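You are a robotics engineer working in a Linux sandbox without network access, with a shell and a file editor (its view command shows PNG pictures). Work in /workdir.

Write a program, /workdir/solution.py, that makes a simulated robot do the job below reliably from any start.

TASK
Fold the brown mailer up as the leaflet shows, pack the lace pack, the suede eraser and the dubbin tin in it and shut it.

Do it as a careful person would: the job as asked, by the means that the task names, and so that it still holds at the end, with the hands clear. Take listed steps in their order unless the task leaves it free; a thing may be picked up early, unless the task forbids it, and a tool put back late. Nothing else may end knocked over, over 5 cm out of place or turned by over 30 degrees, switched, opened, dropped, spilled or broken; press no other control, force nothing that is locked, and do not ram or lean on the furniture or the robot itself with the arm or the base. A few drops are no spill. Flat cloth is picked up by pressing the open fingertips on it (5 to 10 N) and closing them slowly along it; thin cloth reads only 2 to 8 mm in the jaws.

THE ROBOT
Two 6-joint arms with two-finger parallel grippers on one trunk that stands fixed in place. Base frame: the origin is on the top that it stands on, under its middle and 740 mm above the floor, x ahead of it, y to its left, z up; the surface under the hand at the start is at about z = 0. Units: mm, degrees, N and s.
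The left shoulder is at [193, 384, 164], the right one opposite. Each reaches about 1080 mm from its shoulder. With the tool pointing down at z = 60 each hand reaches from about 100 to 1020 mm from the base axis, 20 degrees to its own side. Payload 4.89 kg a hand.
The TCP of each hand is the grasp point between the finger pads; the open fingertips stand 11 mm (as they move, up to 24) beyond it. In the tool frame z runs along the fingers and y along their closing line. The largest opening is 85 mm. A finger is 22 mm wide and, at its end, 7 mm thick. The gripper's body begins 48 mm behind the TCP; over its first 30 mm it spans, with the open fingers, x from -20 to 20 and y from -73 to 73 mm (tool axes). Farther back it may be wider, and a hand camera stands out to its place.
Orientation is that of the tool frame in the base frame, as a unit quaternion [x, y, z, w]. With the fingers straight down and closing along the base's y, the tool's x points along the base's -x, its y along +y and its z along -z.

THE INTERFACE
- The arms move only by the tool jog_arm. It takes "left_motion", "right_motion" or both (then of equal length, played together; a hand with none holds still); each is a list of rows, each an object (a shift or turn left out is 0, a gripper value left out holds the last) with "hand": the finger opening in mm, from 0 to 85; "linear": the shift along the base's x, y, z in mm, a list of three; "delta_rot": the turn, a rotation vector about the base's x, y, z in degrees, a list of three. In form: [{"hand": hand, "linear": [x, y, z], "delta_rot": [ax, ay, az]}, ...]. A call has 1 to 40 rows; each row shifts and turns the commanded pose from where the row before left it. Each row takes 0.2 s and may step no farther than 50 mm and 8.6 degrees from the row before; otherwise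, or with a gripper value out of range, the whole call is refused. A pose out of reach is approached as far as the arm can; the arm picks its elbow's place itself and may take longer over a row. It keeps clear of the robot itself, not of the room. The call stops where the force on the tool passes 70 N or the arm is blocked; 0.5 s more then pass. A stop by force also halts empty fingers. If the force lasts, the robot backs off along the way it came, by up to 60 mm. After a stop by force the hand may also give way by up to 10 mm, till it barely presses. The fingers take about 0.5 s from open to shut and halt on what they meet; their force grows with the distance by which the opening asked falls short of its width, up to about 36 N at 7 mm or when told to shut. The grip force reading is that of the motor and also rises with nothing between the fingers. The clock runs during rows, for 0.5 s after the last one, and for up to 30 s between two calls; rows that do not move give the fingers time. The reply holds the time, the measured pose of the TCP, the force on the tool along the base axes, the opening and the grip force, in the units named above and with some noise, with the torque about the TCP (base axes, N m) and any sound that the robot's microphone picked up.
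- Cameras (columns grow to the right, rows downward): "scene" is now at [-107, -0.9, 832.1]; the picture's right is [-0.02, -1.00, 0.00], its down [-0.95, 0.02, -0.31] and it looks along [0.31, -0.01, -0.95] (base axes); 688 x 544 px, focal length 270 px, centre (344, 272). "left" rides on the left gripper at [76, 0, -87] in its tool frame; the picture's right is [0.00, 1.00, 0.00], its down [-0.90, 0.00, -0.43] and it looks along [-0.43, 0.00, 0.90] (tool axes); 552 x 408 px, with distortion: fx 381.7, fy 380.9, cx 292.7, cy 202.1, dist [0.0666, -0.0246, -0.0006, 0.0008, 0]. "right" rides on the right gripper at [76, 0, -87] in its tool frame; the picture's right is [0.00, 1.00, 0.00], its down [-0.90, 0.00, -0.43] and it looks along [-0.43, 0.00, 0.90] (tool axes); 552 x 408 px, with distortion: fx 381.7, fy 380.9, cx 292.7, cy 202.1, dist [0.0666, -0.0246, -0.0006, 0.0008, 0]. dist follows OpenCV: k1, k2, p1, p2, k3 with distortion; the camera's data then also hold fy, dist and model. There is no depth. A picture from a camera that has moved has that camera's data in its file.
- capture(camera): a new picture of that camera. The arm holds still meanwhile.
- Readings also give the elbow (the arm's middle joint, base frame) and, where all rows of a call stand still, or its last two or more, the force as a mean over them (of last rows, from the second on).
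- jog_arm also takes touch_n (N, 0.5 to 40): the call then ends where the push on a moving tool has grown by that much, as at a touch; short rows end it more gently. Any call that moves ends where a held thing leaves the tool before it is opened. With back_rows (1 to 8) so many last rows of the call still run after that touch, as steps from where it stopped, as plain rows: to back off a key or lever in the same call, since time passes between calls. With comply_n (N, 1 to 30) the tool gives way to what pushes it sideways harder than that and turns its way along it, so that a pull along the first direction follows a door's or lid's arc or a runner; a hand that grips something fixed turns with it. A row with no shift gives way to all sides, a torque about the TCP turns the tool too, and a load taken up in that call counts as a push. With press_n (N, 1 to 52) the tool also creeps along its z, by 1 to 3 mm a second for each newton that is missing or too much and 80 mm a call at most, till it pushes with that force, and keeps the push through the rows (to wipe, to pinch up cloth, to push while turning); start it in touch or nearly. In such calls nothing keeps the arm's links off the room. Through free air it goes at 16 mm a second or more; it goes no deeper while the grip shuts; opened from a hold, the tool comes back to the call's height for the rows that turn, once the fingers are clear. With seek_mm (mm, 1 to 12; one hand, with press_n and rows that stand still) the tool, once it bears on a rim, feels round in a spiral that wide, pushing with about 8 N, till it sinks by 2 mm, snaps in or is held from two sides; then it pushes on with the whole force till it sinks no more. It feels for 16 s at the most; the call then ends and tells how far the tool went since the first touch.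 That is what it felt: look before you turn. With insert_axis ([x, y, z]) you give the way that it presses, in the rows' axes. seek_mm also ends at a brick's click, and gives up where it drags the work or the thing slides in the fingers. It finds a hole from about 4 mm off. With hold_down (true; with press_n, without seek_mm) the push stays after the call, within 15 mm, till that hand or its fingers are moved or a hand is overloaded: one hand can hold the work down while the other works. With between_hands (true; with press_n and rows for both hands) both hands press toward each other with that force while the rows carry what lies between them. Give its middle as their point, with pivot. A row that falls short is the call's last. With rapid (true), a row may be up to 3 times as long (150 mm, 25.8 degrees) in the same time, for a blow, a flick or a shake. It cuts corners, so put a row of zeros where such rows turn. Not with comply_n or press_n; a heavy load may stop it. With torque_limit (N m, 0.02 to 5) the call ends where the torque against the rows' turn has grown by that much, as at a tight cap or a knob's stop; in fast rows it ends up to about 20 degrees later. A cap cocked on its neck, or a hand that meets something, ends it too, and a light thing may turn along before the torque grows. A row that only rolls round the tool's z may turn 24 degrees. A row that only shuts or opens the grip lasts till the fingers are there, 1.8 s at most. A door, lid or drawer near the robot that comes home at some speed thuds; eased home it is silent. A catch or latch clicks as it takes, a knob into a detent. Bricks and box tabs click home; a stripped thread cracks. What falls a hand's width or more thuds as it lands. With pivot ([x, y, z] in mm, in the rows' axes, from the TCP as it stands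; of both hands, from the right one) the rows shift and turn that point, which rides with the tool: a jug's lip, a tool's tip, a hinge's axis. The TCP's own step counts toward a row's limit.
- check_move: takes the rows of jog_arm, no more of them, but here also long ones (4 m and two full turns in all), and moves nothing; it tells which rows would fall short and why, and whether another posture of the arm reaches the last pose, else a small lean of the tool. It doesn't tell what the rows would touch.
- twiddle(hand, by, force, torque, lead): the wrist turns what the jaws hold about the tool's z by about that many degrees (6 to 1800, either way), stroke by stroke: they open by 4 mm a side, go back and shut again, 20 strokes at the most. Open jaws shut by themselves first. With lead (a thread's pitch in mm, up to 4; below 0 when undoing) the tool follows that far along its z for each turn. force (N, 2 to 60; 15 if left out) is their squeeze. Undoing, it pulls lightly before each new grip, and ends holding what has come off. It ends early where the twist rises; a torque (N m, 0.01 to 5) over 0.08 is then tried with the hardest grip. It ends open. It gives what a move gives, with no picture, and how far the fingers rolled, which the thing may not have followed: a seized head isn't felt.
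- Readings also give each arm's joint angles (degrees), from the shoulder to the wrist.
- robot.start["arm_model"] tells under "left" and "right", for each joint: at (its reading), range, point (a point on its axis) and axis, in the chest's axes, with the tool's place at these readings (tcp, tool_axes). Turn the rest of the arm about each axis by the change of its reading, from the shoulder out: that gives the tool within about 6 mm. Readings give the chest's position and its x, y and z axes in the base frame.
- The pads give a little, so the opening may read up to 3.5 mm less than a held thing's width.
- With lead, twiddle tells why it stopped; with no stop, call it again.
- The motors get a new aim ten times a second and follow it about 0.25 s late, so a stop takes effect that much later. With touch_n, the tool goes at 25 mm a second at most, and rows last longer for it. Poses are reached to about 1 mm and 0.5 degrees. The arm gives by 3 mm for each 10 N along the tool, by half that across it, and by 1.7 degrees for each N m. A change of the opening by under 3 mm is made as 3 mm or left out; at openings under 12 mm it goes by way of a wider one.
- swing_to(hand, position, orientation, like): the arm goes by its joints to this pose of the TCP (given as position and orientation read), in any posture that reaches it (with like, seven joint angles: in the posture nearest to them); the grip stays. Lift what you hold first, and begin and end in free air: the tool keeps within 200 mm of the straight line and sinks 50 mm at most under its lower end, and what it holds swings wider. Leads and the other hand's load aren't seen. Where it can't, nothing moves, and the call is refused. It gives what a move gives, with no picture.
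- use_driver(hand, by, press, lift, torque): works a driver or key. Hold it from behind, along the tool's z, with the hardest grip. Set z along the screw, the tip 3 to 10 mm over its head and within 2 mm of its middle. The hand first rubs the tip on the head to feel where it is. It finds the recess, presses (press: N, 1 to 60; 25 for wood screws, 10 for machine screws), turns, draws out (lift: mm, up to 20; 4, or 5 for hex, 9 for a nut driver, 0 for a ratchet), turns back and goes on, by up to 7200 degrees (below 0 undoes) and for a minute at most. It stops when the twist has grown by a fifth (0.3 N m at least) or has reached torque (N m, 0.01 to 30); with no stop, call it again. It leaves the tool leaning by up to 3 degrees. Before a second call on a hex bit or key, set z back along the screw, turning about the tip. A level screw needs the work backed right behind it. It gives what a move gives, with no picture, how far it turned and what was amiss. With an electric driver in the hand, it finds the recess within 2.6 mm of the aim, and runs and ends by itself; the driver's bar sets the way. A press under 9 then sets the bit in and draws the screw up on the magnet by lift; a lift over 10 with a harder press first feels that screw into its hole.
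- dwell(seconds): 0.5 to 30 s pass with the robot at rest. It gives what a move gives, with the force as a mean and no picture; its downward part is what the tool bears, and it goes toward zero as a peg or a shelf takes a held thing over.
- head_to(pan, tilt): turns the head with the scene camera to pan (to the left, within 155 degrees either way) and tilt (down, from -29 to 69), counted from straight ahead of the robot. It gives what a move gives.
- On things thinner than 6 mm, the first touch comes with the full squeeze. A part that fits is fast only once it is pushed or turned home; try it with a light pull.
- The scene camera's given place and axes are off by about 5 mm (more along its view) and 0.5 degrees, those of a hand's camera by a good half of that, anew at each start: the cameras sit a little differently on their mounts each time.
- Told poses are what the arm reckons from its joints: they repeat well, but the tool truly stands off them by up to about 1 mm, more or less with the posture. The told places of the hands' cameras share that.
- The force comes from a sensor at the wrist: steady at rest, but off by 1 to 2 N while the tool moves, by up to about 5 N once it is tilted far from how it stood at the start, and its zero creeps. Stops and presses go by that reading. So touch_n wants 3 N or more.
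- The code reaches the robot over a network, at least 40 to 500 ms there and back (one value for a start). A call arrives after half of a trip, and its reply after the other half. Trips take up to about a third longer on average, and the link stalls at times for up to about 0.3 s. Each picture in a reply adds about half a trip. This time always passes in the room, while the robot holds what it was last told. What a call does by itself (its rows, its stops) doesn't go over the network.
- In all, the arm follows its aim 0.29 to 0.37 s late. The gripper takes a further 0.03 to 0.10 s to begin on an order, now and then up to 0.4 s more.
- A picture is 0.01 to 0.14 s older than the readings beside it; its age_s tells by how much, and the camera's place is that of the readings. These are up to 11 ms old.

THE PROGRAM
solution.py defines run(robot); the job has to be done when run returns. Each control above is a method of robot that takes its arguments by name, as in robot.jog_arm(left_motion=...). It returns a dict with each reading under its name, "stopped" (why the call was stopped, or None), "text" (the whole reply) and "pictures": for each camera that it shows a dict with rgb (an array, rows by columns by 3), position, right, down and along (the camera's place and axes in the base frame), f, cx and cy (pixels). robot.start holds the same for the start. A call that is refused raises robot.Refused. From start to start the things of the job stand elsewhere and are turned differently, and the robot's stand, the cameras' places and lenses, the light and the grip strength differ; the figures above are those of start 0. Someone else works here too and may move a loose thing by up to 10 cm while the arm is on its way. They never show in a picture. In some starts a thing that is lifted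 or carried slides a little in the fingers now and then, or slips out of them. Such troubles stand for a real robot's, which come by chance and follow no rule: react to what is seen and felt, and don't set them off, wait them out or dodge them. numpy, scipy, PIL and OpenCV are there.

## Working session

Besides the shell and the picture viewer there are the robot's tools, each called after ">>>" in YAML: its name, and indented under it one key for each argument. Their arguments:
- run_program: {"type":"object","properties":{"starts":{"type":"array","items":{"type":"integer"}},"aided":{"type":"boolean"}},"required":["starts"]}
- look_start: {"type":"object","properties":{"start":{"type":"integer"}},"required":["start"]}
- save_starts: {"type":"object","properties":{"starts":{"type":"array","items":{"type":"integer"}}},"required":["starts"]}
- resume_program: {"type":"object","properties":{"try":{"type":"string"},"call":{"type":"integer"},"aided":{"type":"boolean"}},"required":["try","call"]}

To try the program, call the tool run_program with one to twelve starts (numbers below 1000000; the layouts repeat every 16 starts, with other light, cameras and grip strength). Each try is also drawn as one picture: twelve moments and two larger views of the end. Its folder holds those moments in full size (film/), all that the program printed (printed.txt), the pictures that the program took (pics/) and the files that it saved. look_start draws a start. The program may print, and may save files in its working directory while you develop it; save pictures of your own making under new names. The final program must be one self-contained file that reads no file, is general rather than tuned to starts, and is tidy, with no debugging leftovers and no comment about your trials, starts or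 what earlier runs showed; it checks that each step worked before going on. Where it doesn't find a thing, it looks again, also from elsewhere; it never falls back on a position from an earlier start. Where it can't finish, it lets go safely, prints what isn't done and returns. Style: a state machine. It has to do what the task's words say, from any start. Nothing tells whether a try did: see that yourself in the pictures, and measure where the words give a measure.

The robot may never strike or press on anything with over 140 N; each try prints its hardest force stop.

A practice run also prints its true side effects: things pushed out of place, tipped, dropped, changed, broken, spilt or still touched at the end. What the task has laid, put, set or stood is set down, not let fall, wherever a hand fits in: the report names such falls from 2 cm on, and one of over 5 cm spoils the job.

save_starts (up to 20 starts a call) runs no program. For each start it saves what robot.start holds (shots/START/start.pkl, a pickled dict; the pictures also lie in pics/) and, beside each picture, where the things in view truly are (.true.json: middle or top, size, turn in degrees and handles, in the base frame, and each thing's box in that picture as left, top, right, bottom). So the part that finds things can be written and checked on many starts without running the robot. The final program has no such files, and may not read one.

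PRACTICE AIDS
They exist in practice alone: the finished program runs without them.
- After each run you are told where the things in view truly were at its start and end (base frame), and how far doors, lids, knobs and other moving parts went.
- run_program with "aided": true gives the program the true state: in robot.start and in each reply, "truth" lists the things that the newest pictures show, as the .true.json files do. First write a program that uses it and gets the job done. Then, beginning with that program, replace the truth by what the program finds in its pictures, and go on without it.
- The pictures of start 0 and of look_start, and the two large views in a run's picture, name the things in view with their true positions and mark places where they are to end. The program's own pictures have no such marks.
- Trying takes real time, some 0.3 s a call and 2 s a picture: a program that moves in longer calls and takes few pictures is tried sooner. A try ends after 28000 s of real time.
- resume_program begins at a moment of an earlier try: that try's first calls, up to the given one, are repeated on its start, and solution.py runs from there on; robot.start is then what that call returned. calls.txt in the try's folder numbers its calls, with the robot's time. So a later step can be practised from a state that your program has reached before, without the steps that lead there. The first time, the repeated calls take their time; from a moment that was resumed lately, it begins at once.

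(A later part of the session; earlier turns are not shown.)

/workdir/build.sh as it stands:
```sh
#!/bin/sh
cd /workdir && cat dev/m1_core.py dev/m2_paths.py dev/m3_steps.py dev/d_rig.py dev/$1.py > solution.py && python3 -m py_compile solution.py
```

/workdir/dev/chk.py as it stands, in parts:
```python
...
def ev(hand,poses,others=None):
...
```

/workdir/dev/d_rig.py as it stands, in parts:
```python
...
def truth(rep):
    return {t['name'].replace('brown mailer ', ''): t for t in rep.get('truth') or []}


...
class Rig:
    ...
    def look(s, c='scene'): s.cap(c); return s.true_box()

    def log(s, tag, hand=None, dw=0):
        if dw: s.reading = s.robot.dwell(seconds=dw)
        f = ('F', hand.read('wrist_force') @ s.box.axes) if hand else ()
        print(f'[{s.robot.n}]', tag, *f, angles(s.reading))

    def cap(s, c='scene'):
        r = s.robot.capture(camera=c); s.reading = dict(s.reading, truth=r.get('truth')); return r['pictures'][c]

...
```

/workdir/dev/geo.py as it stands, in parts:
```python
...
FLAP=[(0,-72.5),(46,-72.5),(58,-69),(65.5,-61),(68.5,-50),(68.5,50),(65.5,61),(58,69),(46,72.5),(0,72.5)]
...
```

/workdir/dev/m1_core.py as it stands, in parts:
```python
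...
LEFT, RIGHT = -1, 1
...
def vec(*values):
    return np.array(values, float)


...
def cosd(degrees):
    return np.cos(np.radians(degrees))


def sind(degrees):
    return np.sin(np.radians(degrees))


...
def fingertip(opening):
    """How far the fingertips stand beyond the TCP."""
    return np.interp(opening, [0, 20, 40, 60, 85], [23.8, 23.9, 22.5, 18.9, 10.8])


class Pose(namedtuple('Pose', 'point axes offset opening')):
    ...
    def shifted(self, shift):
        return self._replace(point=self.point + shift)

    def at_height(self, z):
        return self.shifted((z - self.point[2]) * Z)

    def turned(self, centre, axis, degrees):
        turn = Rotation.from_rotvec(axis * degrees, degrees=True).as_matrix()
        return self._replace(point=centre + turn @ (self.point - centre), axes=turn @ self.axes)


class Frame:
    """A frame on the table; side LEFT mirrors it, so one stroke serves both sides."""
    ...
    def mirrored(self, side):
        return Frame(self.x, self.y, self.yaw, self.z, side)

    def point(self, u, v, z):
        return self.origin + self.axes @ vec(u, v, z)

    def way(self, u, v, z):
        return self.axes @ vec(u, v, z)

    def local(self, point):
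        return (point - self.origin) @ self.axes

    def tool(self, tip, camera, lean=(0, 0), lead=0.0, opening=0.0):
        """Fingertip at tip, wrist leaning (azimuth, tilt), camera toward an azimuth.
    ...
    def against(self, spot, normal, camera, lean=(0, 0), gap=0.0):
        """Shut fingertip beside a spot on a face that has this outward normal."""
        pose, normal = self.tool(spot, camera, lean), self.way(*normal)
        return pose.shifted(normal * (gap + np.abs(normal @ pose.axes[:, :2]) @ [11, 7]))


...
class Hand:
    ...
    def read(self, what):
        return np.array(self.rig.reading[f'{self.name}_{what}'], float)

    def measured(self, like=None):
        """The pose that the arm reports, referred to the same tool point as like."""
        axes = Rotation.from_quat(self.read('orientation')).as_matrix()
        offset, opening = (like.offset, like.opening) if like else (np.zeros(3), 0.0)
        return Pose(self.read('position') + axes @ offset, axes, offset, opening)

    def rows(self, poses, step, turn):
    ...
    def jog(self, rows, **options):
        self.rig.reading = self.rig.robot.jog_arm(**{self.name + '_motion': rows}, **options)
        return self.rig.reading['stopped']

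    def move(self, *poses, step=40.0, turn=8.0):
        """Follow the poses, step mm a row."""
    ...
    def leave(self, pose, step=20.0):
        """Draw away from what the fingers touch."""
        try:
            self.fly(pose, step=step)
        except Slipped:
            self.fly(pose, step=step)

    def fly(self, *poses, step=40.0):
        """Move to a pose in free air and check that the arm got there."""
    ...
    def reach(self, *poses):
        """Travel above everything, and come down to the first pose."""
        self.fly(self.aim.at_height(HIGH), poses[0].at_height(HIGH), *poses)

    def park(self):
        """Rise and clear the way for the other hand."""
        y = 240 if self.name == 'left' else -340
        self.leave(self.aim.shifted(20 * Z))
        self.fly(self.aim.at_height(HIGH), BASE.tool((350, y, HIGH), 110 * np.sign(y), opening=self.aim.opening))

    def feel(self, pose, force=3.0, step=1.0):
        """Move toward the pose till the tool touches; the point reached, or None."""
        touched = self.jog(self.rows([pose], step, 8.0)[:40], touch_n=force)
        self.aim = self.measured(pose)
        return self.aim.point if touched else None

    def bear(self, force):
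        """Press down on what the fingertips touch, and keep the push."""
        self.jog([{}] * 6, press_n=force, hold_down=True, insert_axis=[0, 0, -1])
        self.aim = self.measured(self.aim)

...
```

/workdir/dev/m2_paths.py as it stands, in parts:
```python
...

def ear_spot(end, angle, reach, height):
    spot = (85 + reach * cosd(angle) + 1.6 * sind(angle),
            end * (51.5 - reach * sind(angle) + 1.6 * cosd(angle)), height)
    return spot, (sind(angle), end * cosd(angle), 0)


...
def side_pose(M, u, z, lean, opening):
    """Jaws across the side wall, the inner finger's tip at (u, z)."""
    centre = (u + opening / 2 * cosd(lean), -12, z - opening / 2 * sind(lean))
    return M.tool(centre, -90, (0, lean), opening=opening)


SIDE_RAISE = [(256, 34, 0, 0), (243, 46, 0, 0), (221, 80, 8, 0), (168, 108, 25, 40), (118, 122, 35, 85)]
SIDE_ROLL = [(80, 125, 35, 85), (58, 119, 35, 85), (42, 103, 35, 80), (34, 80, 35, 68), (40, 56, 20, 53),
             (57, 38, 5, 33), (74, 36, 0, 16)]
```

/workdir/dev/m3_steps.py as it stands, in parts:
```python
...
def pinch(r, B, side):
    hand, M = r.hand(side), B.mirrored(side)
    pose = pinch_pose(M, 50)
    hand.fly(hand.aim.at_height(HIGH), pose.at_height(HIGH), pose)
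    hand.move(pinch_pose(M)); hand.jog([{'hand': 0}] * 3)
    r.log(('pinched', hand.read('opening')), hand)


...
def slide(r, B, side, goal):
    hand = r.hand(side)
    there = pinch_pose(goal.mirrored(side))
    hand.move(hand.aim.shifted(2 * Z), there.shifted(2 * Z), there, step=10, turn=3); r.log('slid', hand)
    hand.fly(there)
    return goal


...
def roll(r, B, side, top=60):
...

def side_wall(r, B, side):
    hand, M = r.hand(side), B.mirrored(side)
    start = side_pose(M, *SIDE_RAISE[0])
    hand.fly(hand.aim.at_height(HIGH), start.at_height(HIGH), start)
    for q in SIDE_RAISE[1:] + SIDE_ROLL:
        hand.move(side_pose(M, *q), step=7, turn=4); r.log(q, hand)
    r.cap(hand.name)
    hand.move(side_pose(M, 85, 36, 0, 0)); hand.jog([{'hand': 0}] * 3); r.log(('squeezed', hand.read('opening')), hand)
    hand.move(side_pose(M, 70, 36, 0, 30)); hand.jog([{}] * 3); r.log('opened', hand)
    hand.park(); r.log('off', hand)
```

>>> resume_program:
  try: "033_start0"
  call: 213
  aided: true

```text
start 0: the program ran to its end; ended at 456 s after 8 calls; force stops 0; side effects: kit box front is still touched; picture: runs/035_start0/film.png
truly, at the start (base frame, mm): brown mailer middle [152.0, -126.0, 2.0], turned -92.0 degrees; lace pack middle [188.0, 274.0, 12.0], turned -89.0 degrees; brown mailer inside top [156.0, -126.0, 3.0], turned -92.0 degrees; suede eraser middle [132.0, 271.0, 12.0], turned -84.0 degrees; dubbin tin middle [64.0, 267.0, 13.0], turned -87.0 degrees; mailer leaflet middle [542.0, -4.0, 133.0], turned -85.0 degrees; brown mailer left lid wing middle [332.0, -29.0, 2.0], turned to 0.0 degrees (shut 90.0, open 0.0); brown mailer left back ear middle [244.0, -22.0, 2.0], turned to 0.0 degrees (shut 90.0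, open 0.0); orange t-shirt middle [351.0, 300.0, 30.0], its own corners (two of the hem, then the upper outer ends) [[274.0, 321.0, 2.0], [340.0, 271.0, 4.0], [339.0, 214.0, 1.0], [296.0, 389.0, 1.0]], the middle of its top edge [450.0, 275.0, 9.0], 18% lying open; brown mailer tuck flap middle [412.0, -137.0, 2.0], turned to -0.0 degrees (shut 90.0, open 0.0); brown mailer lid middle [329.0, -133.0, 2.0], turned to -0.0 degrees (shut 90.0, open 0.0); brown mailer left inner wall middle [161.0, 81.0, 2.0], turned to 0.0 degrees (shut 90.0, open 0.0); brown mailer left wall top middle [159.0, 41.0, 2.0], turned to 0.0 degrees (shut 90.0, open 0.0); brown mailer left outer wall middle [158.0, 0.0, 2.0], turned to -0.0 degrees (shut 90.0, open 0.0); brown mailer back wall middle [241.0, -129.0, 2.0], turned to -0.0 degrees (shut 90.0, open 0.0); door middle [664.0, 950.0, 259.0], turned to 0.0 degrees (shut 0.0, open 100.0)
truly, at the end (base frame, mm): brown mailer middle [295.0, -75.0, 2.0], turned -93.0 degrees; lace pack middle [188.0, 274.0, 12.0], turned -89.0 degrees; brown mailer inside top [299.0, -76.0, 3.0], turned -93.0 degrees; suede eraser middle [132.0, 271.0, 12.0], turned -84.0 degrees; dubbin tin middle [64.0, 267.0, 13.0], turned -87.0 degrees; brown mailer right front ear middle [262.0, -160.0, 37.0], turned to 88.2 degrees (shut 90.0, open 0.0); brown mailer front wall middle [243.0, -73.0, 39.0], turned to 90.2 degrees (shut 90.0, open 0.0); brown mailer right back ear middle [337.0, -172.0, 43.0], turned to 66.0 degrees (shut 90.0, open 0.0); brown mailer right outer wall middle [289.0, -201.0, 2.0], turned to 0.5 degrees (shut 90.0, open 0.0); brown mailer back wall middle [361.0, -78.0, 36.0], turned to 66.4 degrees (shut 90.0, open 0.0); brown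 mailer right wall top middle [287.0, -242.0, 2.0], turned to 0.4 degrees (shut 90.0, open 0.0); brown mailer left front ear middle [270.0, 11.0, 37.0], turned to 89.5 degrees (shut 90.0, open 0.0); brown mailer left inner wall middle [298.0, 6.0, 41.0], turned to 102.0 degrees (shut 90.0, open 0.0); brown mailer left wall top middle [299.0, 10.0, 77.0], turned to 77.3 degrees (shut 90.0, open 0.0); brown mailer left outer wall middle [299.0, 13.0, 39.0], turned to 89.7 degrees (shut 90.0, open 0.0); brown mailer right lid wing middle [391.0, -185.0, 115.0], turned to 0.0 degrees (shut 90.0, open 0.0)
truly, parts that move: brown mailer left lid wing turns from 90 (shut) to 0 (open) degrees: 0 at the start, 0 to 0 on the way, 0 at the end; brown mailer left back ear turns from 90 (shut) to 0 (open) degrees: 0 at the start, 0 to 0 on the way, 0 at the end; brown mailer tuck flap turns from 90 (shut) to 0 (open) degrees: -0 at the start, -0 to -0 on the way, -0 at the end; brown mailer lid turns from 90 (shut) to 0 (open) degrees: -0 at the start, -0 to 0.3 on the way, 0.1 at the end; brown mailer left inner wall turns from 90 (shut) to 0 (open) degrees: 0 at the start, 0 to 110.4 on the way, 102 at the end; brown mailer left wall top turns from 90 (shut) to 0 (open) degrees: 0 at the start, 0 to 94.7 on the way, 77.3 at the end; brown mailer left outer wall turns from 90 (shut) to 0 (open) degrees: -0 at the start, -0 to 90 on the way, 89.7 at the end; brown mailer back wall turns from 90 (shut) to 0 (open) degrees: -0 at the start, -0 to 66.4 on the way, 66.4 at the end
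[1] low F [ 0.8 -0.6  1.5] M[295.0, -75.0, 2.0] y-93.0 t0 | BW=66 FW=90 LFE=89 LIW=65 LOW=89 LWT=95 RBE=66 RFE=88
None
[2] (array(9.2), array(36.2), array([ 85.4, -11.8,  19.2])) F [3.3 0.1 1.8] M[295.0, -75.0, 2.0] y-93.0 t0 | BW=66 FW=90 LFE=90 LIW=110 LOW=90 LWT=70 RBE=66 RFE=88
None
[3] (array(9.2), array(36.2)) F [ 3.3 -0.1  1.9] M[295.0, -75.0, 2.0] y-93.0 t0 | BW=66 FW=90 LFE=90 LIW=110 LOW=90 LWT=70 RBE=66 RFE=88
time_s: 449.3
left_position: [287.8, 10.7, 43.0]
left_orientation: [0.026, 1.0, 0.004, -0.002]
left_wrist_force: [-0.3, -3.3, 1.9]
left_mean force: [-0.13, -3.32, 1.89]
left_torque: [-0.07, 0.05, 0.14]
left_opening: 9.2
left_grasp_force: 36.2
left_joint angles: [44.4, 12.3, 0.0, 126.1, 138.1, 90.2, 
[5] (array(20.), array(0.)) F [ 0.5 -0.5  0.2] M[295.0, -75.0, 2.0] y-93.0 t0 | BW=66 FW=90 LFE=90 LIW=103 LOW=90 LWT=76 RBE=66 RFE=88
[8] off M[295.0, -75.0, 2.0] y-93.0 t0 | BW=66 FW=90 LFE=90 LIW=102 LOW=90 LWT=77 RBE=66 RFE=88
```

```bash
cd /workdir
cat > dev/e11.py <<'E'
def run(robot):
    r = Rig(robot); L, R = r.left, r.right
    B = Frame(295, -75, -93); M = B.mirrored(LEFT); r.box = B
    L.aim = L.aim._replace(opening=0)
    push = lambda a: M.against((45, 51.5 + 215 * cosd(a) + 1.6, 215 * sind(a)), (0, sind(a), -cosd(a)), 0, (0, 25))
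    L.reach(push(58)._replace(point=push(58).point + 15 * Z))
    for a in (70, 80, 88, 92, 96, 100):
        L.move(push(a), step=8); r.cap(); r.log(a, L)
    L.move(push(75), step=8); r.cap(); r.log('back', L, 2)
    L.park(); r.cap(); r.log('parked')
    top = M.tool((85, 0, 80), 0)
    L.reach(top.shifted(12 * Z)); print(L.feel(top.shifted(-8 * Z), 3)); r.log('touch', L)
    L.bear(10); r.log('10', L); L.bear(20); r.log('20', L)
    L.park(); r.cap(); r.log('parked')
E
./build.sh e11
```

```text
(no output)
```

>>> resume_program:
  try: "035_start0"
  call: 221
  aided: true

```text
start 0: the program ran to its end; ended at 495 s after 27 calls; force stops 0; side effects: kit box front is still touched; picture: runs/036_start0/film.png
truly, at the start (base frame, mm): brown mailer middle [152.0, -126.0, 2.0], turned -92.0 degrees; lace pack middle [188.0, 274.0, 12.0], turned -89.0 degrees; brown mailer inside top [156.0, -126.0, 3.0], turned -92.0 degrees; suede eraser middle [132.0, 271.0, 12.0], turned -84.0 degrees; dubbin tin middle [64.0, 267.0, 13.0], turned -87.0 degrees; mailer leaflet middle [542.0, -4.0, 133.0], turned -85.0 degrees; brown mailer left lid wing middle [332.0, -29.0, 2.0], turned to 0.0 degrees (shut 90.0, open 0.0); brown mailer left back ear middle [244.0, -22.0, 2.0], turned to 0.0 degrees (shut 90.0, open 0.0); orange t-shirt middle [351.0, 300.0, 30.0], its own corners (two of the hem, then the upper outer ends) [[274.0, 321.0, 2.0], [340.0, 271.0, 4.0], [339.0, 214.0, 1.0], [296.0, 389.0, 1.0]], the middle of its top edge [450.0, 275.0, 9.0], 18% lying open; brown mailer tuck flap middle [412.0, -137.0, 2.0], turned to -0.0 degrees (shut 90.0, open 0.0); brown mailer lid middle [329.0, -133.0, 2.0], turned to -0.0 degrees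 (shut 90.0, open 0.0); brown mailer left inner wall middle [161.0, 81.0, 2.0], turned to 0.0 degrees (shut 90.0, open 0.0); brown mailer left wall top middle [159.0, 41.0, 2.0], turned to 0.0 degrees (shut 90.0, open 0.0); brown mailer left outer wall middle [158.0, 0.0, 2.0], turned to -0.0 degrees (shut 90.0, open 0.0); brown mailer back wall middle [241.0, -129.0, 2.0], turned to -0.0 degrees (shut 90.0, open 0.0); door middle [664.0, 950.0, 259.0], turned to 0.0 degrees (shut 0.0, open 100.0)
truly, at the end (base frame, mm): brown mailer middle [295.0, -76.0, 2.0], turned -93.0 degrees; lace pack middle [188.0, 274.0, 12.0], turned -89.0 degrees; brown mailer inside top [299.0, -76.0, 3.0], turned -93.0 degrees; suede eraser middle [132.0, 271.0, 12.0], turned -84.0 degrees; dubbin tin middle [64.0, 267.0, 13.0], turned -87.0 degrees; brown mailer right front ear middle [262.0, -160.0, 38.0], turned to 88.2 degrees (shut 90.0, open 0.0); brown mailer front wall middle [244.0, -73.0, 39.0], turned to 89.9 degrees (shut 90.0, open 0.0); brown mailer right back ear middle [334.0, -172.0, 42.0], turned to 66.0 degrees (shut 90.0, open 0.0); brown mailer right outer wall middle [289.0, -201.0, 2.0], turned to 0.4 degrees (shut 90.0, open 0.0); brown mailer back wall middle [359.0, -79.0, 37.0], turned to 71.0 degrees (shut 90.0, open 0.0); brown mailer right wall top middle [287.0, -242.0, 2.0], turned to 0.4 degrees (shut 90.0, open 0.0); brown mailer left front ear middle [271.0, 11.0, 38.0], turned to 89.5 degrees (shut 90.0, open 0.0); brown mailer left inner wall middle [299.0, 6.0, 41.0], turned to 96.0 degrees (shut 90.0, open 0.0); brown mailer left wall top middle [299.0, 10.0, 77.0], turned to 83.4 degrees (shut 90.0, open 0.0); brown mailer right lid wing middle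 [368.0, -184.0, 121.0], turned to 0.0 degrees (shut 90.0, open 0.0); brown mailer lid middle [374.0, -80.0, 122.0], turned to 15.9 degrees (shut 90.0, open 0.0)
truly, parts that move: brown mailer left lid wing turns from 90 (shut) to 0 (open) degrees: 0 at the start, 0 to 0 on the way, -0 at the end; brown mailer left back ear turns from 90 (shut) to 0 (open) degrees: 0 at the start, 0 to 0 on the way, 0 at the end; brown mailer tuck flap turns from 90 (shut) to 0 (open) degrees: -0 at the start, -0 to 4.6 on the way, 1.5 at the end; brown mailer lid turns from 90 (shut) to 0 (open) degrees: -0 at the start, -0 to 37.3 on the way, 15.9 at the end; brown mailer left inner wall turns from 90 (shut) to 0 (open) degrees: 0 at the start, 0 to 110.4 on the way, 96 at the end; brown mailer left wall top turns from 90 (shut) to 0 (open) degrees: 0 at the start, 0 to 94.7 on the way, 83.4 at the end; brown mailer left outer wall turns from 90 (shut) to 0 (open) degrees: -0 at the start, -0 to 90 on the way, 89.6 at the end; brown mailer back wall turns from 90 (shut) to 0 (open) degrees: -0 at the start, -0 to 72.5 on the way, 71 at the end
[3] 70 F [ 1.4  0.7 -0.1] M[295.0, -75.0, 2.0] y-93.0 t0 | BW=71 FW=90 LFE=90 LIW=102 L=3 RBE=66 RFE=88 TF=1
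[5] 80 F [ 1.4  1.1 -0.4] M[295.0, -75.0, 3.0] y-92.0 t1 | BW=72 FW=91 LFE=90 LIW=102 L=12 RBE=66 RFE=88 TF=4
[7] 88 F [ 1.5  2.1 -0.7] M[295.0, -75.0, 3.0] y-92.0 t2 | BW=72 FW=91 LFE=90 L=21 RBE=66 RFE=88 TF=5
[9] 92 F [ 1.6  1.6 -0.8] M[295.0, -75.0, 3.0] y-92.0 t1 | BW=72 FW=91 LFE=90 L=27 RBE=66 RFE=88 TF=5
[11] 96 F [ 1.8  2.  -0.2] M[295.0, -75.0, 3.0] y-92.0 t1 | BW=72 FW=91 LFE=90 L=32 RBE=66 RFE=88 TF=5
[13] 100 F [1.9 2.1 0.2] M[295.0, -75.0, 3.0] y-92.0 t2 | BW=72 FW=91 LFE=90 L=37 RBE=66 RFE=88 TF=4
[16] back F [ 1.5 -0.1  0.1] M[295.0, -76.0, 2.0] y-93.0 t0 | BW=72 FW=90 LFE=90 LIW=102 L=16 RBE=66 RFE=88 TF=2
[19] parked M[295.0, -76.0, 2.0] y-93.0 t0 | BW=72 FW=90 LFE=90 LIW=102 LWT=77 L=16 RBE=66 RFE=88
[299.6  10.4  79.2]
[21] touch F [ 0.7 -0.3  0.7] M[295.0, -76.0, 2.0] y-93.0 t0 | BW=72 FW=90 LFE=90 LIW=102 LOW=90 LWT=78 L=16 RBE=66 RFE=88
   TEXT ['heard: click']
[22] 10 F [-1.  -2.3 10.9] M[295.0, -76.0, 2.0] y-93.0 t0 | BW=71 FW=90 LFE=90 LIW=99 LOW=90 LWT=80 L=16 RBE=66 RFE=88
[23] 20 F [-3.  -3.9 19.9] M[295.0, -76.0, 2.0] y-93.0 t0 | BW=71 FW=90 LFE=90 LIW=96 LOW=90 LWT=84 L=16 RBE=66 RFE=88
[27] parked M[295.0, -76.0, 2.0] y-93.0 t0 | BW=71 FW=90 LFE=90 LIW=96 LWT=83 L=16 RBE=66 RFE=88
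```

```bash
cd /workdir
python3 - <<'E'
s=open('dev/m2_paths.py').read()
s=s.replace('''def ear_spot(''','''def flap_pose(M, angle, opening=0.0):
    """Jaws astride the tuck flap, with the back wall and the lid standing at this angle."""
    pose = M.tool((35, 51.5, 208), 0, (0, 8), opening=opening)._replace(offset=vec(0, 0, fingertip(0)))
    return pose.turned(M.point(0, 51.5, 1.6), np.cross(M.way(0, 1, 0), Z), angle - 90)


def ear_spot(''')
s=s.replace("(57, 38, 5, 33), (74, 36, 0, 16)]","(56, 36, 5, 35), (59, 21, 0, 32)]")
open('dev/m2_paths.py','w').write(s)
s=open('dev/m3_steps.py').read()
s=s[:s.index('def side_wall(')]
s+='''def take_flap(r, B, side, angle):
    hand, M = r.hand(side), B.mirrored(side)
    pose = flap_pose(M, angle, 85)
    hand.reach(pose.shifted(-60 * pose.axes[:, 2]), pose)
    hand.move(flap_pose(M, angle)); hand.jog([{'hand': 0}] * 3); r.log(('pinched', hand.read('opening')), hand)
    hand.move(*[flap_pose(M, a).shifted(2 * Z) for a in np.linspace(angle, 90, 8)]); r.log('upright', hand)
    print(M.local(hand.feel(flap_pose(M, 90).shifted(-8 * Z), 3))); r.log('seated', hand)


def release(hand, opening):
    hand.jog([{'hand': opening}] * 4); hand.aim = hand.aim._replace(opening=opening)
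    hand.park()


def side_wall(r, B, side):
    hand, M = r.hand(side), B.mirrored(side)
    hand.reach(side_pose(M, *SIDE_RAISE[0]))
    for path in (SIDE_RAISE[1:], SIDE_ROLL[:4], SIDE_ROLL[4:]):
        hand.move(*[side_pose(M, *q) for q in path], step=7, turn=4); r.log(path[-1], hand)
    goal = side_pose(M, 84.8, 20, 0, 0)
    print(hand.jog(hand.rows([goal], 3, 8) + [{'hand': 0}] * 3)); hand.aim = hand.measured(goal)
    r.log(('squeezed', hand.read('opening')), hand)
    hand.jog([{'hand': 22}] * 4); hand.aim = hand.aim._replace(opening=22); r.log('opened', hand)
    hand.leave(hand.aim.at_height(100))
    top = M.tool((85, -12, 80), -90)
    hand.fly(top.shifted(12 * Z)); print(hand.feel(top.shifted(-8 * Z), 3)); r.log('touch', hand)
    hand.bear(15); r.log(('15', hand.aim.point), hand)
    hand.park(); r.log('off', hand)
'''
open('dev/m3_steps.py','w').write(s)
E
cat > dev/e12.py <<'E'
def run(robot):
    r = Rig(robot); L, R = r.left, r.right
    B = Frame(295, -75, -93); r.box = B
    L.aim = L.aim._replace(opening=0)
    release(R, 40)
    take_flap(r, B, RIGHT, 73); r.look(); r.log('flap')
    side_wall(r, B, LEFT); r.look(); r.log('side')
    release(R, 50); r.look(); r.log('free')
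    pinch(r, B, LEFT)
    B = slide(r, B, LEFT, Frame(290, 10, -85)); r.look(); r.log('S3')
    roll(r, B, RIGHT); r.look(); r.log('rolled')
    side_wall(r, B, RIGHT); r.look(); r.log('side')
    release(L, 40); r.look(); r.log('free')
E
./build.sh e12; cd dev; cat > t11.py <<'E'
from chk import *
B=Frame(295,-75,-93); M=B.mirrored(LEFT)
hold=flap_pose(B,90)
print(ev('right',[flap_pose(B,a,85) for a in (65,75,90)]), ev('left',[side_pose(M,*q) for q in SIDE_RAISE+SIDE_ROLL]+[M.tool((85,-12,80),-90)],hold), B.local(flap_pose(B,70).point), M.local(flap_pose(M,70).point))
E
python3 t11.py
```

```text
el121 s82 lf56 p182 el149 s76 lf124 p124 o56 [ 35.  122.1 195.6] [ 35.  122.1 195.6]
```

>>> resume_program:
  try: "033_start0"
  call: 200
  aided: true

```text
start 0: the program ran to its end; ended at 541 s after 59 calls; force stops 0; side effects: none; picture: runs/037_start0/film.png
truly, at the start (base frame, mm): brown mailer middle [152.0, -126.0, 2.0], turned -92.0 degrees; lace pack middle [188.0, 274.0, 12.0], turned -89.0 degrees; brown mailer inside top [156.0, -126.0, 3.0], turned -92.0 degrees; suede eraser middle [132.0, 271.0, 12.0], turned -84.0 degrees; dubbin tin middle [64.0, 267.0, 13.0], turned -87.0 degrees; mailer leaflet middle [542.0, -4.0, 133.0], turned -85.0 degrees; brown mailer left lid wing middle [332.0, -29.0, 2.0], turned to 0.0 degrees (shut 90.0, open 0.0); brown mailer left back ear middle [244.0, -22.0, 2.0], turned to 0.0 degrees (shut 90.0, open 0.0); orange t-shirt middle [351.0, 300.0, 30.0], its own corners (two of the hem, then the upper outer ends) [[274.0, 321.0, 2.0], [340.0, 271.0, 4.0], [339.0, 214.0, 1.0], [296.0, 389.0, 1.0]], the middle of its top edge [450.0, 275.0, 9.0], 18% lying open; brown mailer tuck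 flap middle [412.0, -137.0, 2.0], turned to -0.0 degrees (shut 90.0, open 0.0); brown mailer lid middle [329.0, -133.0, 2.0], turned to -0.0 degrees (shut 90.0, open 0.0); brown mailer left inner wall middle [161.0, 81.0, 2.0], turned to 0.0 degrees (shut 90.0, open 0.0); brown mailer left wall top middle [159.0, 41.0, 2.0], turned to 0.0 degrees (shut 90.0, open 0.0); brown mailer left outer wall middle [158.0, 0.0, 2.0], turned to -0.0 degrees (shut 90.0, open 0.0); brown mailer back wall middle [241.0, -129.0, 2.0], turned to -0.0 degrees (shut 90.0, open 0.0); door middle [664.0, 950.0, 259.0], turned to 0.0 degrees (shut 0.0, open 100.0)
truly, at the end (base frame, mm): brown mailer middle [295.0, 22.0, 2.0], turned -90.0 degrees; lace pack middle [188.0, 274.0, 12.0], turned -89.0 degrees; brown mailer inside top [299.0, 22.0, 3.0], turned -90.0 degrees; suede eraser middle [132.0, 271.0, 12.0], turned -84.0 degrees; dubbin tin middle [64.0, 267.0, 13.0], turned -87.0 degrees; brown mailer left lid wing middle [368.0, 126.0, 124.0], turned to -0.0 degrees (shut 90.0, open 0.0); brown mailer tuck flap middle [381.0, 22.0, 207.0], turned to 1.3 degrees (shut 90.0, open 0.0); brown mailer left inner wall middle [296.0, 123.0, 77.0], turned to 62.2 degrees (shut 90.0, open 0.0); brown mailer left wall top middle [296.0, 159.0, 62.0], turned to 49.6 degrees (shut 90.0, open 0.0); orange t-shirt middle [351.0, 300.0, 30.0], its own corners (two of the hem, then the upper outer ends) [[274.0, 321.0, 2.0], [340.0, 271.0, 4.0], [339.0, 214.0, 1.0], [296.0, 389.0, 1.0]], the middle of its top edge [450.0, 275.0, 9.0], 18% lying open; brown mailer lid middle [368.0, 22.0, 125.0], turned to 0.4 degrees (shut 90.0, open 0.0); brown mailer left back ear middle [332.0, 112.0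, 41.0], turned to 77.9 degrees (shut 90.0, open 0.0); brown mailer left outer wall middle [296.0, 135.0, 30.0], turned to 49.6 degrees (shut 90.0, open 0.0); brown mailer left front ear middle [265.0, 108.0, 39.0], turned to 87.8 degrees (shut 90.0, open 0.0); brown mailer right lid wing middle [367.0, -83.0, 124.0], turned to 0.0 degrees (shut 90.0, open 0.0); yellow t-shirt middle [317.0, -507.0, 30.0], its own corners (two of the hem, then the upper outer ends) [[283.0, -579.0, 2.0], [343.0, -523.0, 4.0], [399.0, -533.0, 1.0], [220.0, -545.0, 1.0]], the middle of its top edge [359.0, -414.0, 9.0], 18% lying open
truly, parts that move: brown mailer left lid wing turns from 90 (shut) to 0 (open) degrees: 0 at the start, 0 to 0 on the way, -0 at the end; brown mailer left back ear turns from 90 (shut) to 0 (open) degrees: 0 at the start, -10.5 to 130.2 on the way, 77.9 at the end; brown mailer tuck flap turns from 90 (shut) to 0 (open) degrees: -0 at the start, -0.1 to 2.1 on the way, 1.3 at the end; brown mailer lid turns from 90 (shut) to 0 (open) degrees: -0 at the start, -0 to 4.4 on the way, 0.4 at the end; brown mailer left inner wall turns from 90 (shut) to 0 (open) degrees: 0 at the start, 0 to 110.6 on the way, 62.2 at the end; brown mailer left wall top turns from 90 (shut) to 0 (open) degrees: 0 at the start, 0 to 97.9 on the way, 49.6 at the end; brown mailer left outer wall turns from 90 (shut) to 0 (open) degrees: -0 at the start, -0.2 to 90.3 on the way, 49.6 at the end; brown mailer back wall turns from 90 (shut) to 0 (open) degrees: -0 at the start, -0 to 86.9 on the way, 80.1 at the end
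LBE=90 LIW=109 LWT=70 L=2 RBE=66 RFE=88 TF=2
[24] side M[285.0, -75.0, 2.0] y-93.0 t0 | BW=86 FW=86 LBE=90 LIW=109 LWT=70 L=2 RBE=66 RFE=88 TF=2
[28] free M[285.0, -75.0, 2.0] y-93.0 t0 | LWT=70 L=1 RBE=66 RFE=88 TF=1
[31] ('pinched', array(3.)) F [ 1.  -0.8  0.4] M[296.0, -74.0, 2.0] y-93.0 t0 | BW=86 FW=90 LBE=90 LFE=90 LIW=109 LOW=90 LWT=70 L=1 RBE=66 RFE=88
[32] slid F [ 0.8 -0.2  1.4] M[291.0, 11.0, 2.0] y-85.0 t0 | BW=85 FW=90 LBE=90 LFE=90 LIW=108 LOW=90 LWT=70 L=1 RBE=66 RFE=88
[34] S3 M[291.0, 11.0, 2.0] y-85.0 t0 | BW=85 FW=90 LBE=90 LFE=90 LIW=108 LOW=90 LWT=70 L=1 RBE=66 RFE=88 TF=1
[35] roll 30 F [-0.7 -0.7  0.8] M[291.0, -1.0, 47.0] y-85.0 t30 | BW=81 FW=90 LBE=90 LFE=90 LIW=108 LOW=90 LWT=70 L=1 RBE=68 RFE=88 ROW=28
[36] rolled F [-1.5 -1.   0.4] M[294.0, -33.0, 80.0] y-85.0 t60 | BW=80 FW=89 LBE=90 LFE=90 LIW=108 LOW=90 LWT=70 L=1 RBE=81 RFE=88 ROW=58
[39] rolled back F [1. 0. 1.] M[290.0, 11.0, 2.0] y-85.0 t0 | BW=80 FW=90 LBE=89 LFE=90 LIW=108 LOW=90 LWT=70 L=1 RFE=88 ROW=25 TF=1
[41] rolled M[290.0, 11.0, 2.0] y-85.0 t0 | BW=80 FW=90 LBE=89 LFE=90 LIW=108 LOW=90 LWT=70 L=1 RBE=66 RFE=88 ROW=25
[43] (118, 122, 35, 85) F [0.9 0.4 0.5] M[290.0, 11.0, 2.0] y-85.0 t0 | FW=90 LBE=90 LFE=90 LIW=107 LOW=90 LWT=70 RFE=88 RIW=5 ROW=76 RWT=6
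[44] (34, 80, 35, 68) F [0.7 1.1 1.5] M[290.0, 11.0, 2.0] y-85.0 t0 | FW=90 LBE=89 LFE=89 LIW=89 LOW=88 LWT=62 RBE=90 RFE=90 RIW=18 ROW=90 RWT=71
[45] (59, 21, 0, 32) F [-1.1  0.5  1.7] M[290.0, 11.0, 2.0] y-85.0 t0 | FW=90 LBE=89 LFE=89 LIW=88 LOW=88 LWT=64 RBE=90 RFE=90 RIW=91 ROW=90 RWT=69
None
[46] ('squeezed', array(9.2)) F [-1.4  1.2  3.7] M[290.0, 11.0, 2.0] y-85.0 t0 | FW=90 LBE=89 LFE=89 LIW=88 LOW=88 LWT=64 RBE=90 RFE=90 RIW=112 ROW=90 RWT=68
[47] opened F [-0.8  0.6  1. ] M[290.0, 11.0, 2.0] y-85.0 t0 | FW=90 LBE=89 LFE=89 LIW=87 LOW=88 LWT=64 RBE=89 RFE=90 RIW=107 ROW=90 RWT=66
[285.6 -75.   81.7]
[50] touch F [-0.1  0.9  1.8] M[290.0, 11.0, 2.0] y-85.0 t0 | FW=90 LFE=89 LIW=87 LOW=88 LWT=64 RBE=77 RFE=88 RIW=74 ROW=47 RWT=43
[51] ('15', array([285.5, -75. ,  80.7])) F [-1.3 -2.1 13.8] M[290.0, 11.0, 2.0] y-85.0 t0 | FW=90 LFE=89 LIW=87 LOW=88 LWT=64 RBE=77 RFE=88 RIW=74 ROW=47 RWT=43
[54] off F [-0.7  1.4 -0.4] M[290.0, 11.0, 2.0] y-85.0 t0 | BW=80 FW=90 LBE=89 LFE=89 LIW=87 LOW=88 LWT=65 RBE=77 RFE=88 RIW=61
[55] side M[290.0, 11.0, 2.0] y-85.0 t0 | BW=80 FW=90 LBE=89 LFE=89 LIW=87 LOW=88 LWT=65 RFE=88 RIW=61 ROW=47
[59] free M[295.0, 22.0, 2.0] y-90.0 t0 | LBE=78 LFE=88 LIW=62 LOW=50 LWT=50 TF=1
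```

```bash
cd /workdir; head -18 runs/037_start0/printed.txt | cut -c1-200
```

```text
[6] ('pinched', array(3.)) F [0.2 1.1 0.7] M[295.0, -75.0, 2.0] y-93.0 t0 | BW=73 FW=86 LBE=66 LFE=87 LOW=24 RFE=88
[7] upright F [-1.2  1.3  0. ] M[289.0, -74.0, 3.0] y-93.0 t1 | BW=86 FW=86 LBE=65 LFE=87 LOW=17 L=2 RFE=88 TF=1
[ 35.1  51.9 208.2]
[8] seated F [-0.8  1.3  1. ] M[289.0, -74.0, 2.0] y-93.0 t0 | BW=86 FW=86 LBE=65 LFE=87 LOW=15 L=2 RFE=88 TF=1
[9] flap M[289.0, -74.0, 2.0] y-93.0 t0 | BW=86 FW=86 LBE=65 LFE=87 L=2 RBE=66 RFE=88 TF=1
[11] (118, 122, 35, 85) F [0.8 0.  0.7] M[286.0, -76.0, 2.0] y-93.0 t0 | BW=85 FW=86 LBE=83 LFE=87 LIW=29 LOW=57 LWT=22 L=4 TF=1
[12] (34, 80, 35, 68) F [1.  0.3 1.4] M[286.0, -75.0, 2.0] y-93.0 t0 | BW=85 FW=86 LBE=90 LFE=90 LIW=37 LOW=90 LWT=54 L=4 TF=1
[13] (59, 21, 0, 32) F [ 1.1 -0.3  1.4] M[285.0, -75.0, 2.0] y-93.0 t0 | BW=86 FW=86 LBE=90 LFE=90 LIW=59 LOW=90 LWT=98 L=2 TF=2
None
[14] ('squeezed', array(9.2)) F [-0.3 -1.5  5.6] M[285.0, -75.0, 2.0] y-93.0 t0 | BW=86 FW=86 LBE=90 LFE=90 LIW=111 LOW=90 LWT=70 L=2 TF=2
[15] opened F [ 0.4 -0.2  0.1] M[285.0, -75.0, 2.0] y-93.0 t0 | BW=86 FW=86 LBE=90 LFE=90 LIW=110 LOW=90 LWT=70 L=2 TF=2
[287.1  10.1  79.9]
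[19] touch F [-0.1 -0.4  1.2] M[285.0, -75.0, 2.0] y-93.0 t0 | BW=86 FW=86 LBE=90 LFE=90 LIW=109 LOW=90 LWT=70 L=2 TF=2
[20] ('15', array([287.1,   9.9,  79.3])) F [-1.9 -3.6 14.9] M[285.0, -75.0, 2.0] y-93.0 t0 | BW=86 FW=86 LBE=90 LFE=90 LIW=109 LOW=90 LWT=70 L=2 TF=2
[23] off F [ 0.7 -0.7  0.2] M[285.0, -75.0, 2.0] y-93.0 t0 | BW=86 FW=86 LBE=90 LIW=109 LWT=70 L=2 RBE=66 RFE=88 TF=2
[24] side M[285.0, -75.0, 2.0] y-93.0 t0 | BW=86 FW=86 LBE=90 LIW=109 LWT=70 L=2 RBE=66 RFE=88 TF=2
[28] free M[285.0, -75.0, 2.0] y-93.0 t0 | LWT=70 L=1 RBE=66 RFE=88 TF=1
[31] ('pinched', array(3.)) F [ 1.  -0.8  0.4] M[296.0, -74.0, 2.0] y-93.0 t0 | BW=86 FW=90 LBE=90 LFE=90 LIW=109 LOW=90 LWT=70 L=1 RBE=66 RFE=88
```

```bash
cd /workdir; cat >> dev/d_rig.py <<'E'


def tab(r, s='left'):
    T = truth(r.reading)
    try: o, t, i = [T[f'{s} {n}']['now'] for n in ('outer wall', 'wall top', 'inner wall')]
    except KeyError: return 'tab?'
    return f"O{o} T{t} I{i} u{88 + 76 * cosd(o) + 6.5 * cosd(o + t) + 76.5 * cosd(o + t + i):.2f} z{1.6 + 76 * sind(o) + 6.5 * sind(o + t) + 76.5 * sind(o + t + i):.2f}"
E
cat > dev/e13.py <<'E'
def run(robot):
    r = Rig(robot); L, R = r.left, r.right
    B = Frame(295, -75, -93); M = B.mirrored(LEFT); r.box = B
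    L.aim = L.measured(side_pose(M, 59, 21, 0, 32)); r.cap('left')
    for g in (26, 22, 19, 16, 13):
        goal = side_pose(M, 89.5 - g, 21, 0, g)
        s = L.jog(L.rows([goal], 3, 8) + [{}] * 3); L.aim = goal
        print(g, s, L.read('opening'), L.read('grasp_force'), L.read('wrist_force') @ M.axes, tab(r))
    for g in (10, 0):
        goal = side_pose(M, 84.8 - g / 2, 21, 0, g)
        s = L.jog(L.rows([goal], 3, 8) + [{}] * 3); L.aim = goal
        print(g, s, L.read('opening'), L.read('grasp_force'), L.read('wrist_force') @ M.axes, tab(r))
    for k in range(3):
        goal = L.aim.shifted(-3 * Z)
        s = L.jog(L.rows([goal], 1, 8) + [{}] * 3); L.aim = goal
        print('down', s, L.read('opening'), L.read('grasp_force'), L.read('wrist_force') @ M.axes, tab(r))
    L.jog([{'hand': 20}] * 4); print(tab(r))
E
./build.sh e13
```

```text
(no output)
```

>>> resume_program:
  try: "037_start0"
  call: 213
  aided: true

```text
start 0: the program ran to its end; ended at 473 s after 12 calls; force stops 0; side effects: kit box flap is still touched; picture: runs/038_start0/film.png
truly, at the start (base frame, mm): brown mailer middle [152.0, -126.0, 2.0], turned -92.0 degrees; lace pack middle [188.0, 274.0, 12.0], turned -89.0 degrees; brown mailer inside top [156.0, -126.0, 3.0], turned -92.0 degrees; suede eraser middle [132.0, 271.0, 12.0], turned -84.0 degrees; dubbin tin middle [64.0, 267.0, 13.0], turned -87.0 degrees; mailer leaflet middle [542.0, -4.0, 133.0], turned -85.0 degrees; brown mailer left lid wing middle [332.0, -29.0, 2.0], turned to 0.0 degrees (shut 90.0, open 0.0); brown mailer left back ear middle [244.0, -22.0, 2.0], turned to 0.0 degrees (shut 90.0, open 0.0); orange t-shirt middle [351.0, 300.0, 30.0], its own corners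 (two of the hem, then the upper outer ends) [[274.0, 321.0, 2.0], [340.0, 271.0, 4.0], [339.0, 214.0, 1.0], [296.0, 389.0, 1.0]], the middle of its top edge [450.0, 275.0, 9.0], 18% lying open; brown mailer tuck flap middle [412.0, -137.0, 2.0], turned to -0.0 degrees (shut 90.0, open 0.0); brown mailer lid middle [329.0, -133.0, 2.0], turned to -0.0 degrees (shut 90.0, open 0.0); brown mailer left inner wall middle [161.0, 81.0, 2.0], turned to 0.0 degrees (shut 90.0, open 0.0); brown mailer left wall top middle [159.0, 41.0, 2.0], turned to 0.0 degrees (shut 90.0, open 0.0); brown mailer left outer wall middle [158.0, 0.0, 2.0], turned to -0.0 degrees (shut 90.0, open 0.0); brown mailer back wall middle [241.0, -129.0, 2.0], turned to -0.0 degrees (shut 90.0, open 0.0); door middle [664.0, 950.0, 259.0], turned to 0.0 degrees (shut 0.0, open 100.0)
truly, at the end (base frame, mm): brown mailer middle [286.0, -75.0, 2.0], turned -93.0 degrees; lace pack middle [188.0, 274.0, 12.0], turned -89.0 degrees; brown mailer inside top [290.0, -75.0, 4.0], turned -93.0 degrees; suede eraser middle [132.0, 271.0, 12.0], turned -84.0 degrees; dubbin tin middle [64.0, 267.0, 13.0], turned -87.0 degrees; brown mailer left inner wall middle [290.0, 7.0, 42.0], turned to 99.4 degrees (shut 90.0, open 0.0); brown mailer left outer wall middle [291.0, 14.0, 40.0], turned to 89.7 degrees (shut 90.0, open 0.0); brown mailer left front ear middle [261.0, 12.0, 39.0], turned to 89.5 degrees (shut 90.0, open 0.0); brown mailer left back ear middle [321.0, 9.0, 39.0], turned to 89.4 degrees (shut 90.0, open 0.0); brown mailer left wall top middle [291.0, 10.0, 78.0], turned to 80.0 degrees (shut 90.0, open 0.0); brown mailer tuck flap middle [346.0, -77.0, 210.0], turned to 2.2 degrees (shut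 90.0, open 0.0); brown mailer front wall middle [234.0, -72.0, 40.0], turned to 88.0 degrees (shut 90.0, open 0.0); brown mailer back wall middle [340.0, -77.0, 39.0], turned to 87.5 degrees (shut 90.0, open 0.0); brown mailer lid middle [344.0, -77.0, 127.0], turned to 0.9 degrees (shut 90.0, open 0.0); brown mailer right lid wing middle [339.0, -182.0, 126.0], turned to 0.0 degrees (shut 90.0, open 0.0); brown mailer right front ear middle [253.0, -159.0, 40.0], turned to 88.1 degrees (shut 90.0, open 0.0)
truly, parts that move: brown mailer left lid wing turns from 90 (shut) to 0 (open) degrees: 0 at the start, 0 to 0 on the way, -0 at the end; brown mailer left back ear turns from 90 (shut) to 0 (open) degrees: 0 at the start, 0 to 89.9 on the way, 89.4 at the end; brown mailer tuck flap turns from 90 (shut) to 0 (open) degrees: -0 at the start, -0.1 to 2.3 on the way, 2.2 at the end; brown mailer lid turns from 90 (shut) to 0 (open) degrees: -0 at the start, -0 to 4.4 on the way, 0.9 at the end; brown mailer left inner wall turns from 90 (shut) to 0 (open) degrees: 0 at the start, 0 to 101.7 on the way, 99.4 at the end; brown mailer left wall top turns from 90 (shut) to 0 (open) degrees: 0 at the start, 0 to 97.9 on the way, 80 at the end; brown mailer left outer wall turns from 90 (shut) to 0 (open) degrees: -0 at the start, -0 to 90.3 on the way, 89.7 at the end; brown mailer back wall turns from 90 (shut) to 0 (open) degrees: -0 at the start, -0 to 87.5 on the way, 87.5 at the end
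26 stopped in row 4 (left hand): the held thing left the tool; the commanded pose is now the measured one 26.3 0.3 [-0.3 -0.4  0.2] O89.7 T92.7 I70.6 u59.54 z4.17
22 stopped in row 4 (left hand): the held thing left the tool; the commanded pose is now the measured one 22.9 2.2 [ 0.3 -0.3  0.1] O89.2 T85.9 I81.0 u64.21 z3.89
19 None 20.7 8.8 [-0.3 -0.5  0.2] O89.2 T81.6 I87.2 u66.74 z3.80
16 stopped in row 4 (left hand): the held thing left the tool; the commanded pose is now the measured one 15.5 0.0 [-0.2 -0.4  0.1] O89.7 T77.6 I101.7 u80.72 z2.54
13 None 12.9 0.1 [-0.6 -0.7 -0.1] O89.7 T78.6 I100.7 u80.70 z2.43
10 None 9.6 0.9 [-1.1 -0.  -0.1] O89.7 T79.5 I100.4 u81.48 z2.32
0 None 9.2 36.1 [-0.7 -0.1  0. ] O89.9 T79.7 I100.7 u82.14 z2.27
down None 9.2 35.7 [ 0.6 -1.8  8.1] O90.0 T79.6 I100.7 u82.01 z2.27
down None 9.2 35.6 [ 2.2 -3.3 16.5] O90.0 T79.7 I100.6 u82.01 z2.26
down None 9.2 35.8 [ 4.  -5.1 24.7] O90.0 T79.8 I100.5 u82.00 z2.25
   TEXT ['heard: click']
O89.7 T80.0 I99.4 u80.80 z2.27
```

```bash
cd /workdir
python3 - <<'E'
s=open('dev/m2_paths.py').read()
s=s.replace("cosd(lean), -12,","cosd(lean), -16,")
open('dev/m2_paths.py','w').write(s)
s=open('dev/m3_steps.py').read()
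s=s[:s.index('def side_wall(')]
s+='''def side_wall(r, B, side):
    hand, M = r.hand(side), B.mirrored(side)
    hand.reach(side_pose(M, *SIDE_RAISE[0]))
    for path in (SIDE_RAISE[1:], SIDE_ROLL[:4], SIDE_ROLL[4:]):
        hand.move(*[side_pose(M, *q) for q in path], step=7, turn=4); r.log(path[-1], hand)
    lock(r, B, side)


def lock(r, B, side):
    hand, M = r.hand(side), B.mirrored(side)
    for g in (26, 22, 18, 14):
        goal = side_pose(M, 89.5 - g, 21, 0, g)
        s = hand.jog(hand.rows([goal], 3, 8) + [{}] * 3); hand.aim = hand.measured(goal)
        print(g, s and s[:50], hand.read('opening'), hand.read('grasp_force'), hand.read('wrist_force') @ M.axes, tab(r, hand.name))
    hand.jog([{'hand': 22}] * 4); hand.aim = hand.aim._replace(opening=22); r.log('opened', hand)
    hand.leave(hand.aim.at_height(100))
    top = M.tool((85, -12, 80), -90)
    hand.fly(top.shifted(12 * Z)); print(hand.feel(top.shifted(-8 * Z), 3), tab(r, hand.name))
    for f in (10, 20, 28):
        hand.bear(f); print(f, hand.aim.point, tab(r, hand.name))
    hand.park(); r.log('off', hand)
'''
open('dev/m3_steps.py','w').write(s)
E
cat > dev/e12.py <<'E'
def run(robot):
    r = Rig(robot); L, R = r.left, r.right
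    B = Frame(295, -75, -93); r.box = B; M = B.mirrored(LEFT)
    L.aim = L.measured(side_pose(M, 59, 21, 0, 32)); r.cap('left')
    lock(r, B, LEFT); r.look(); r.log('side')
    release(R, 50); B = r.look(); r.log('free')
    pinch(r, B, LEFT)
    B = slide(r, B, LEFT, Frame(290, 10, -85)); r.look(); r.log('S3')
    roll(r, B, RIGHT); r.look(); r.log('rolled')
    side_wall(r, B, RIGHT); r.look(); r.log('side')
    release(L, 40); r.look(); r.log('free')
E
./build.sh e12
```

```text
(no output)
```

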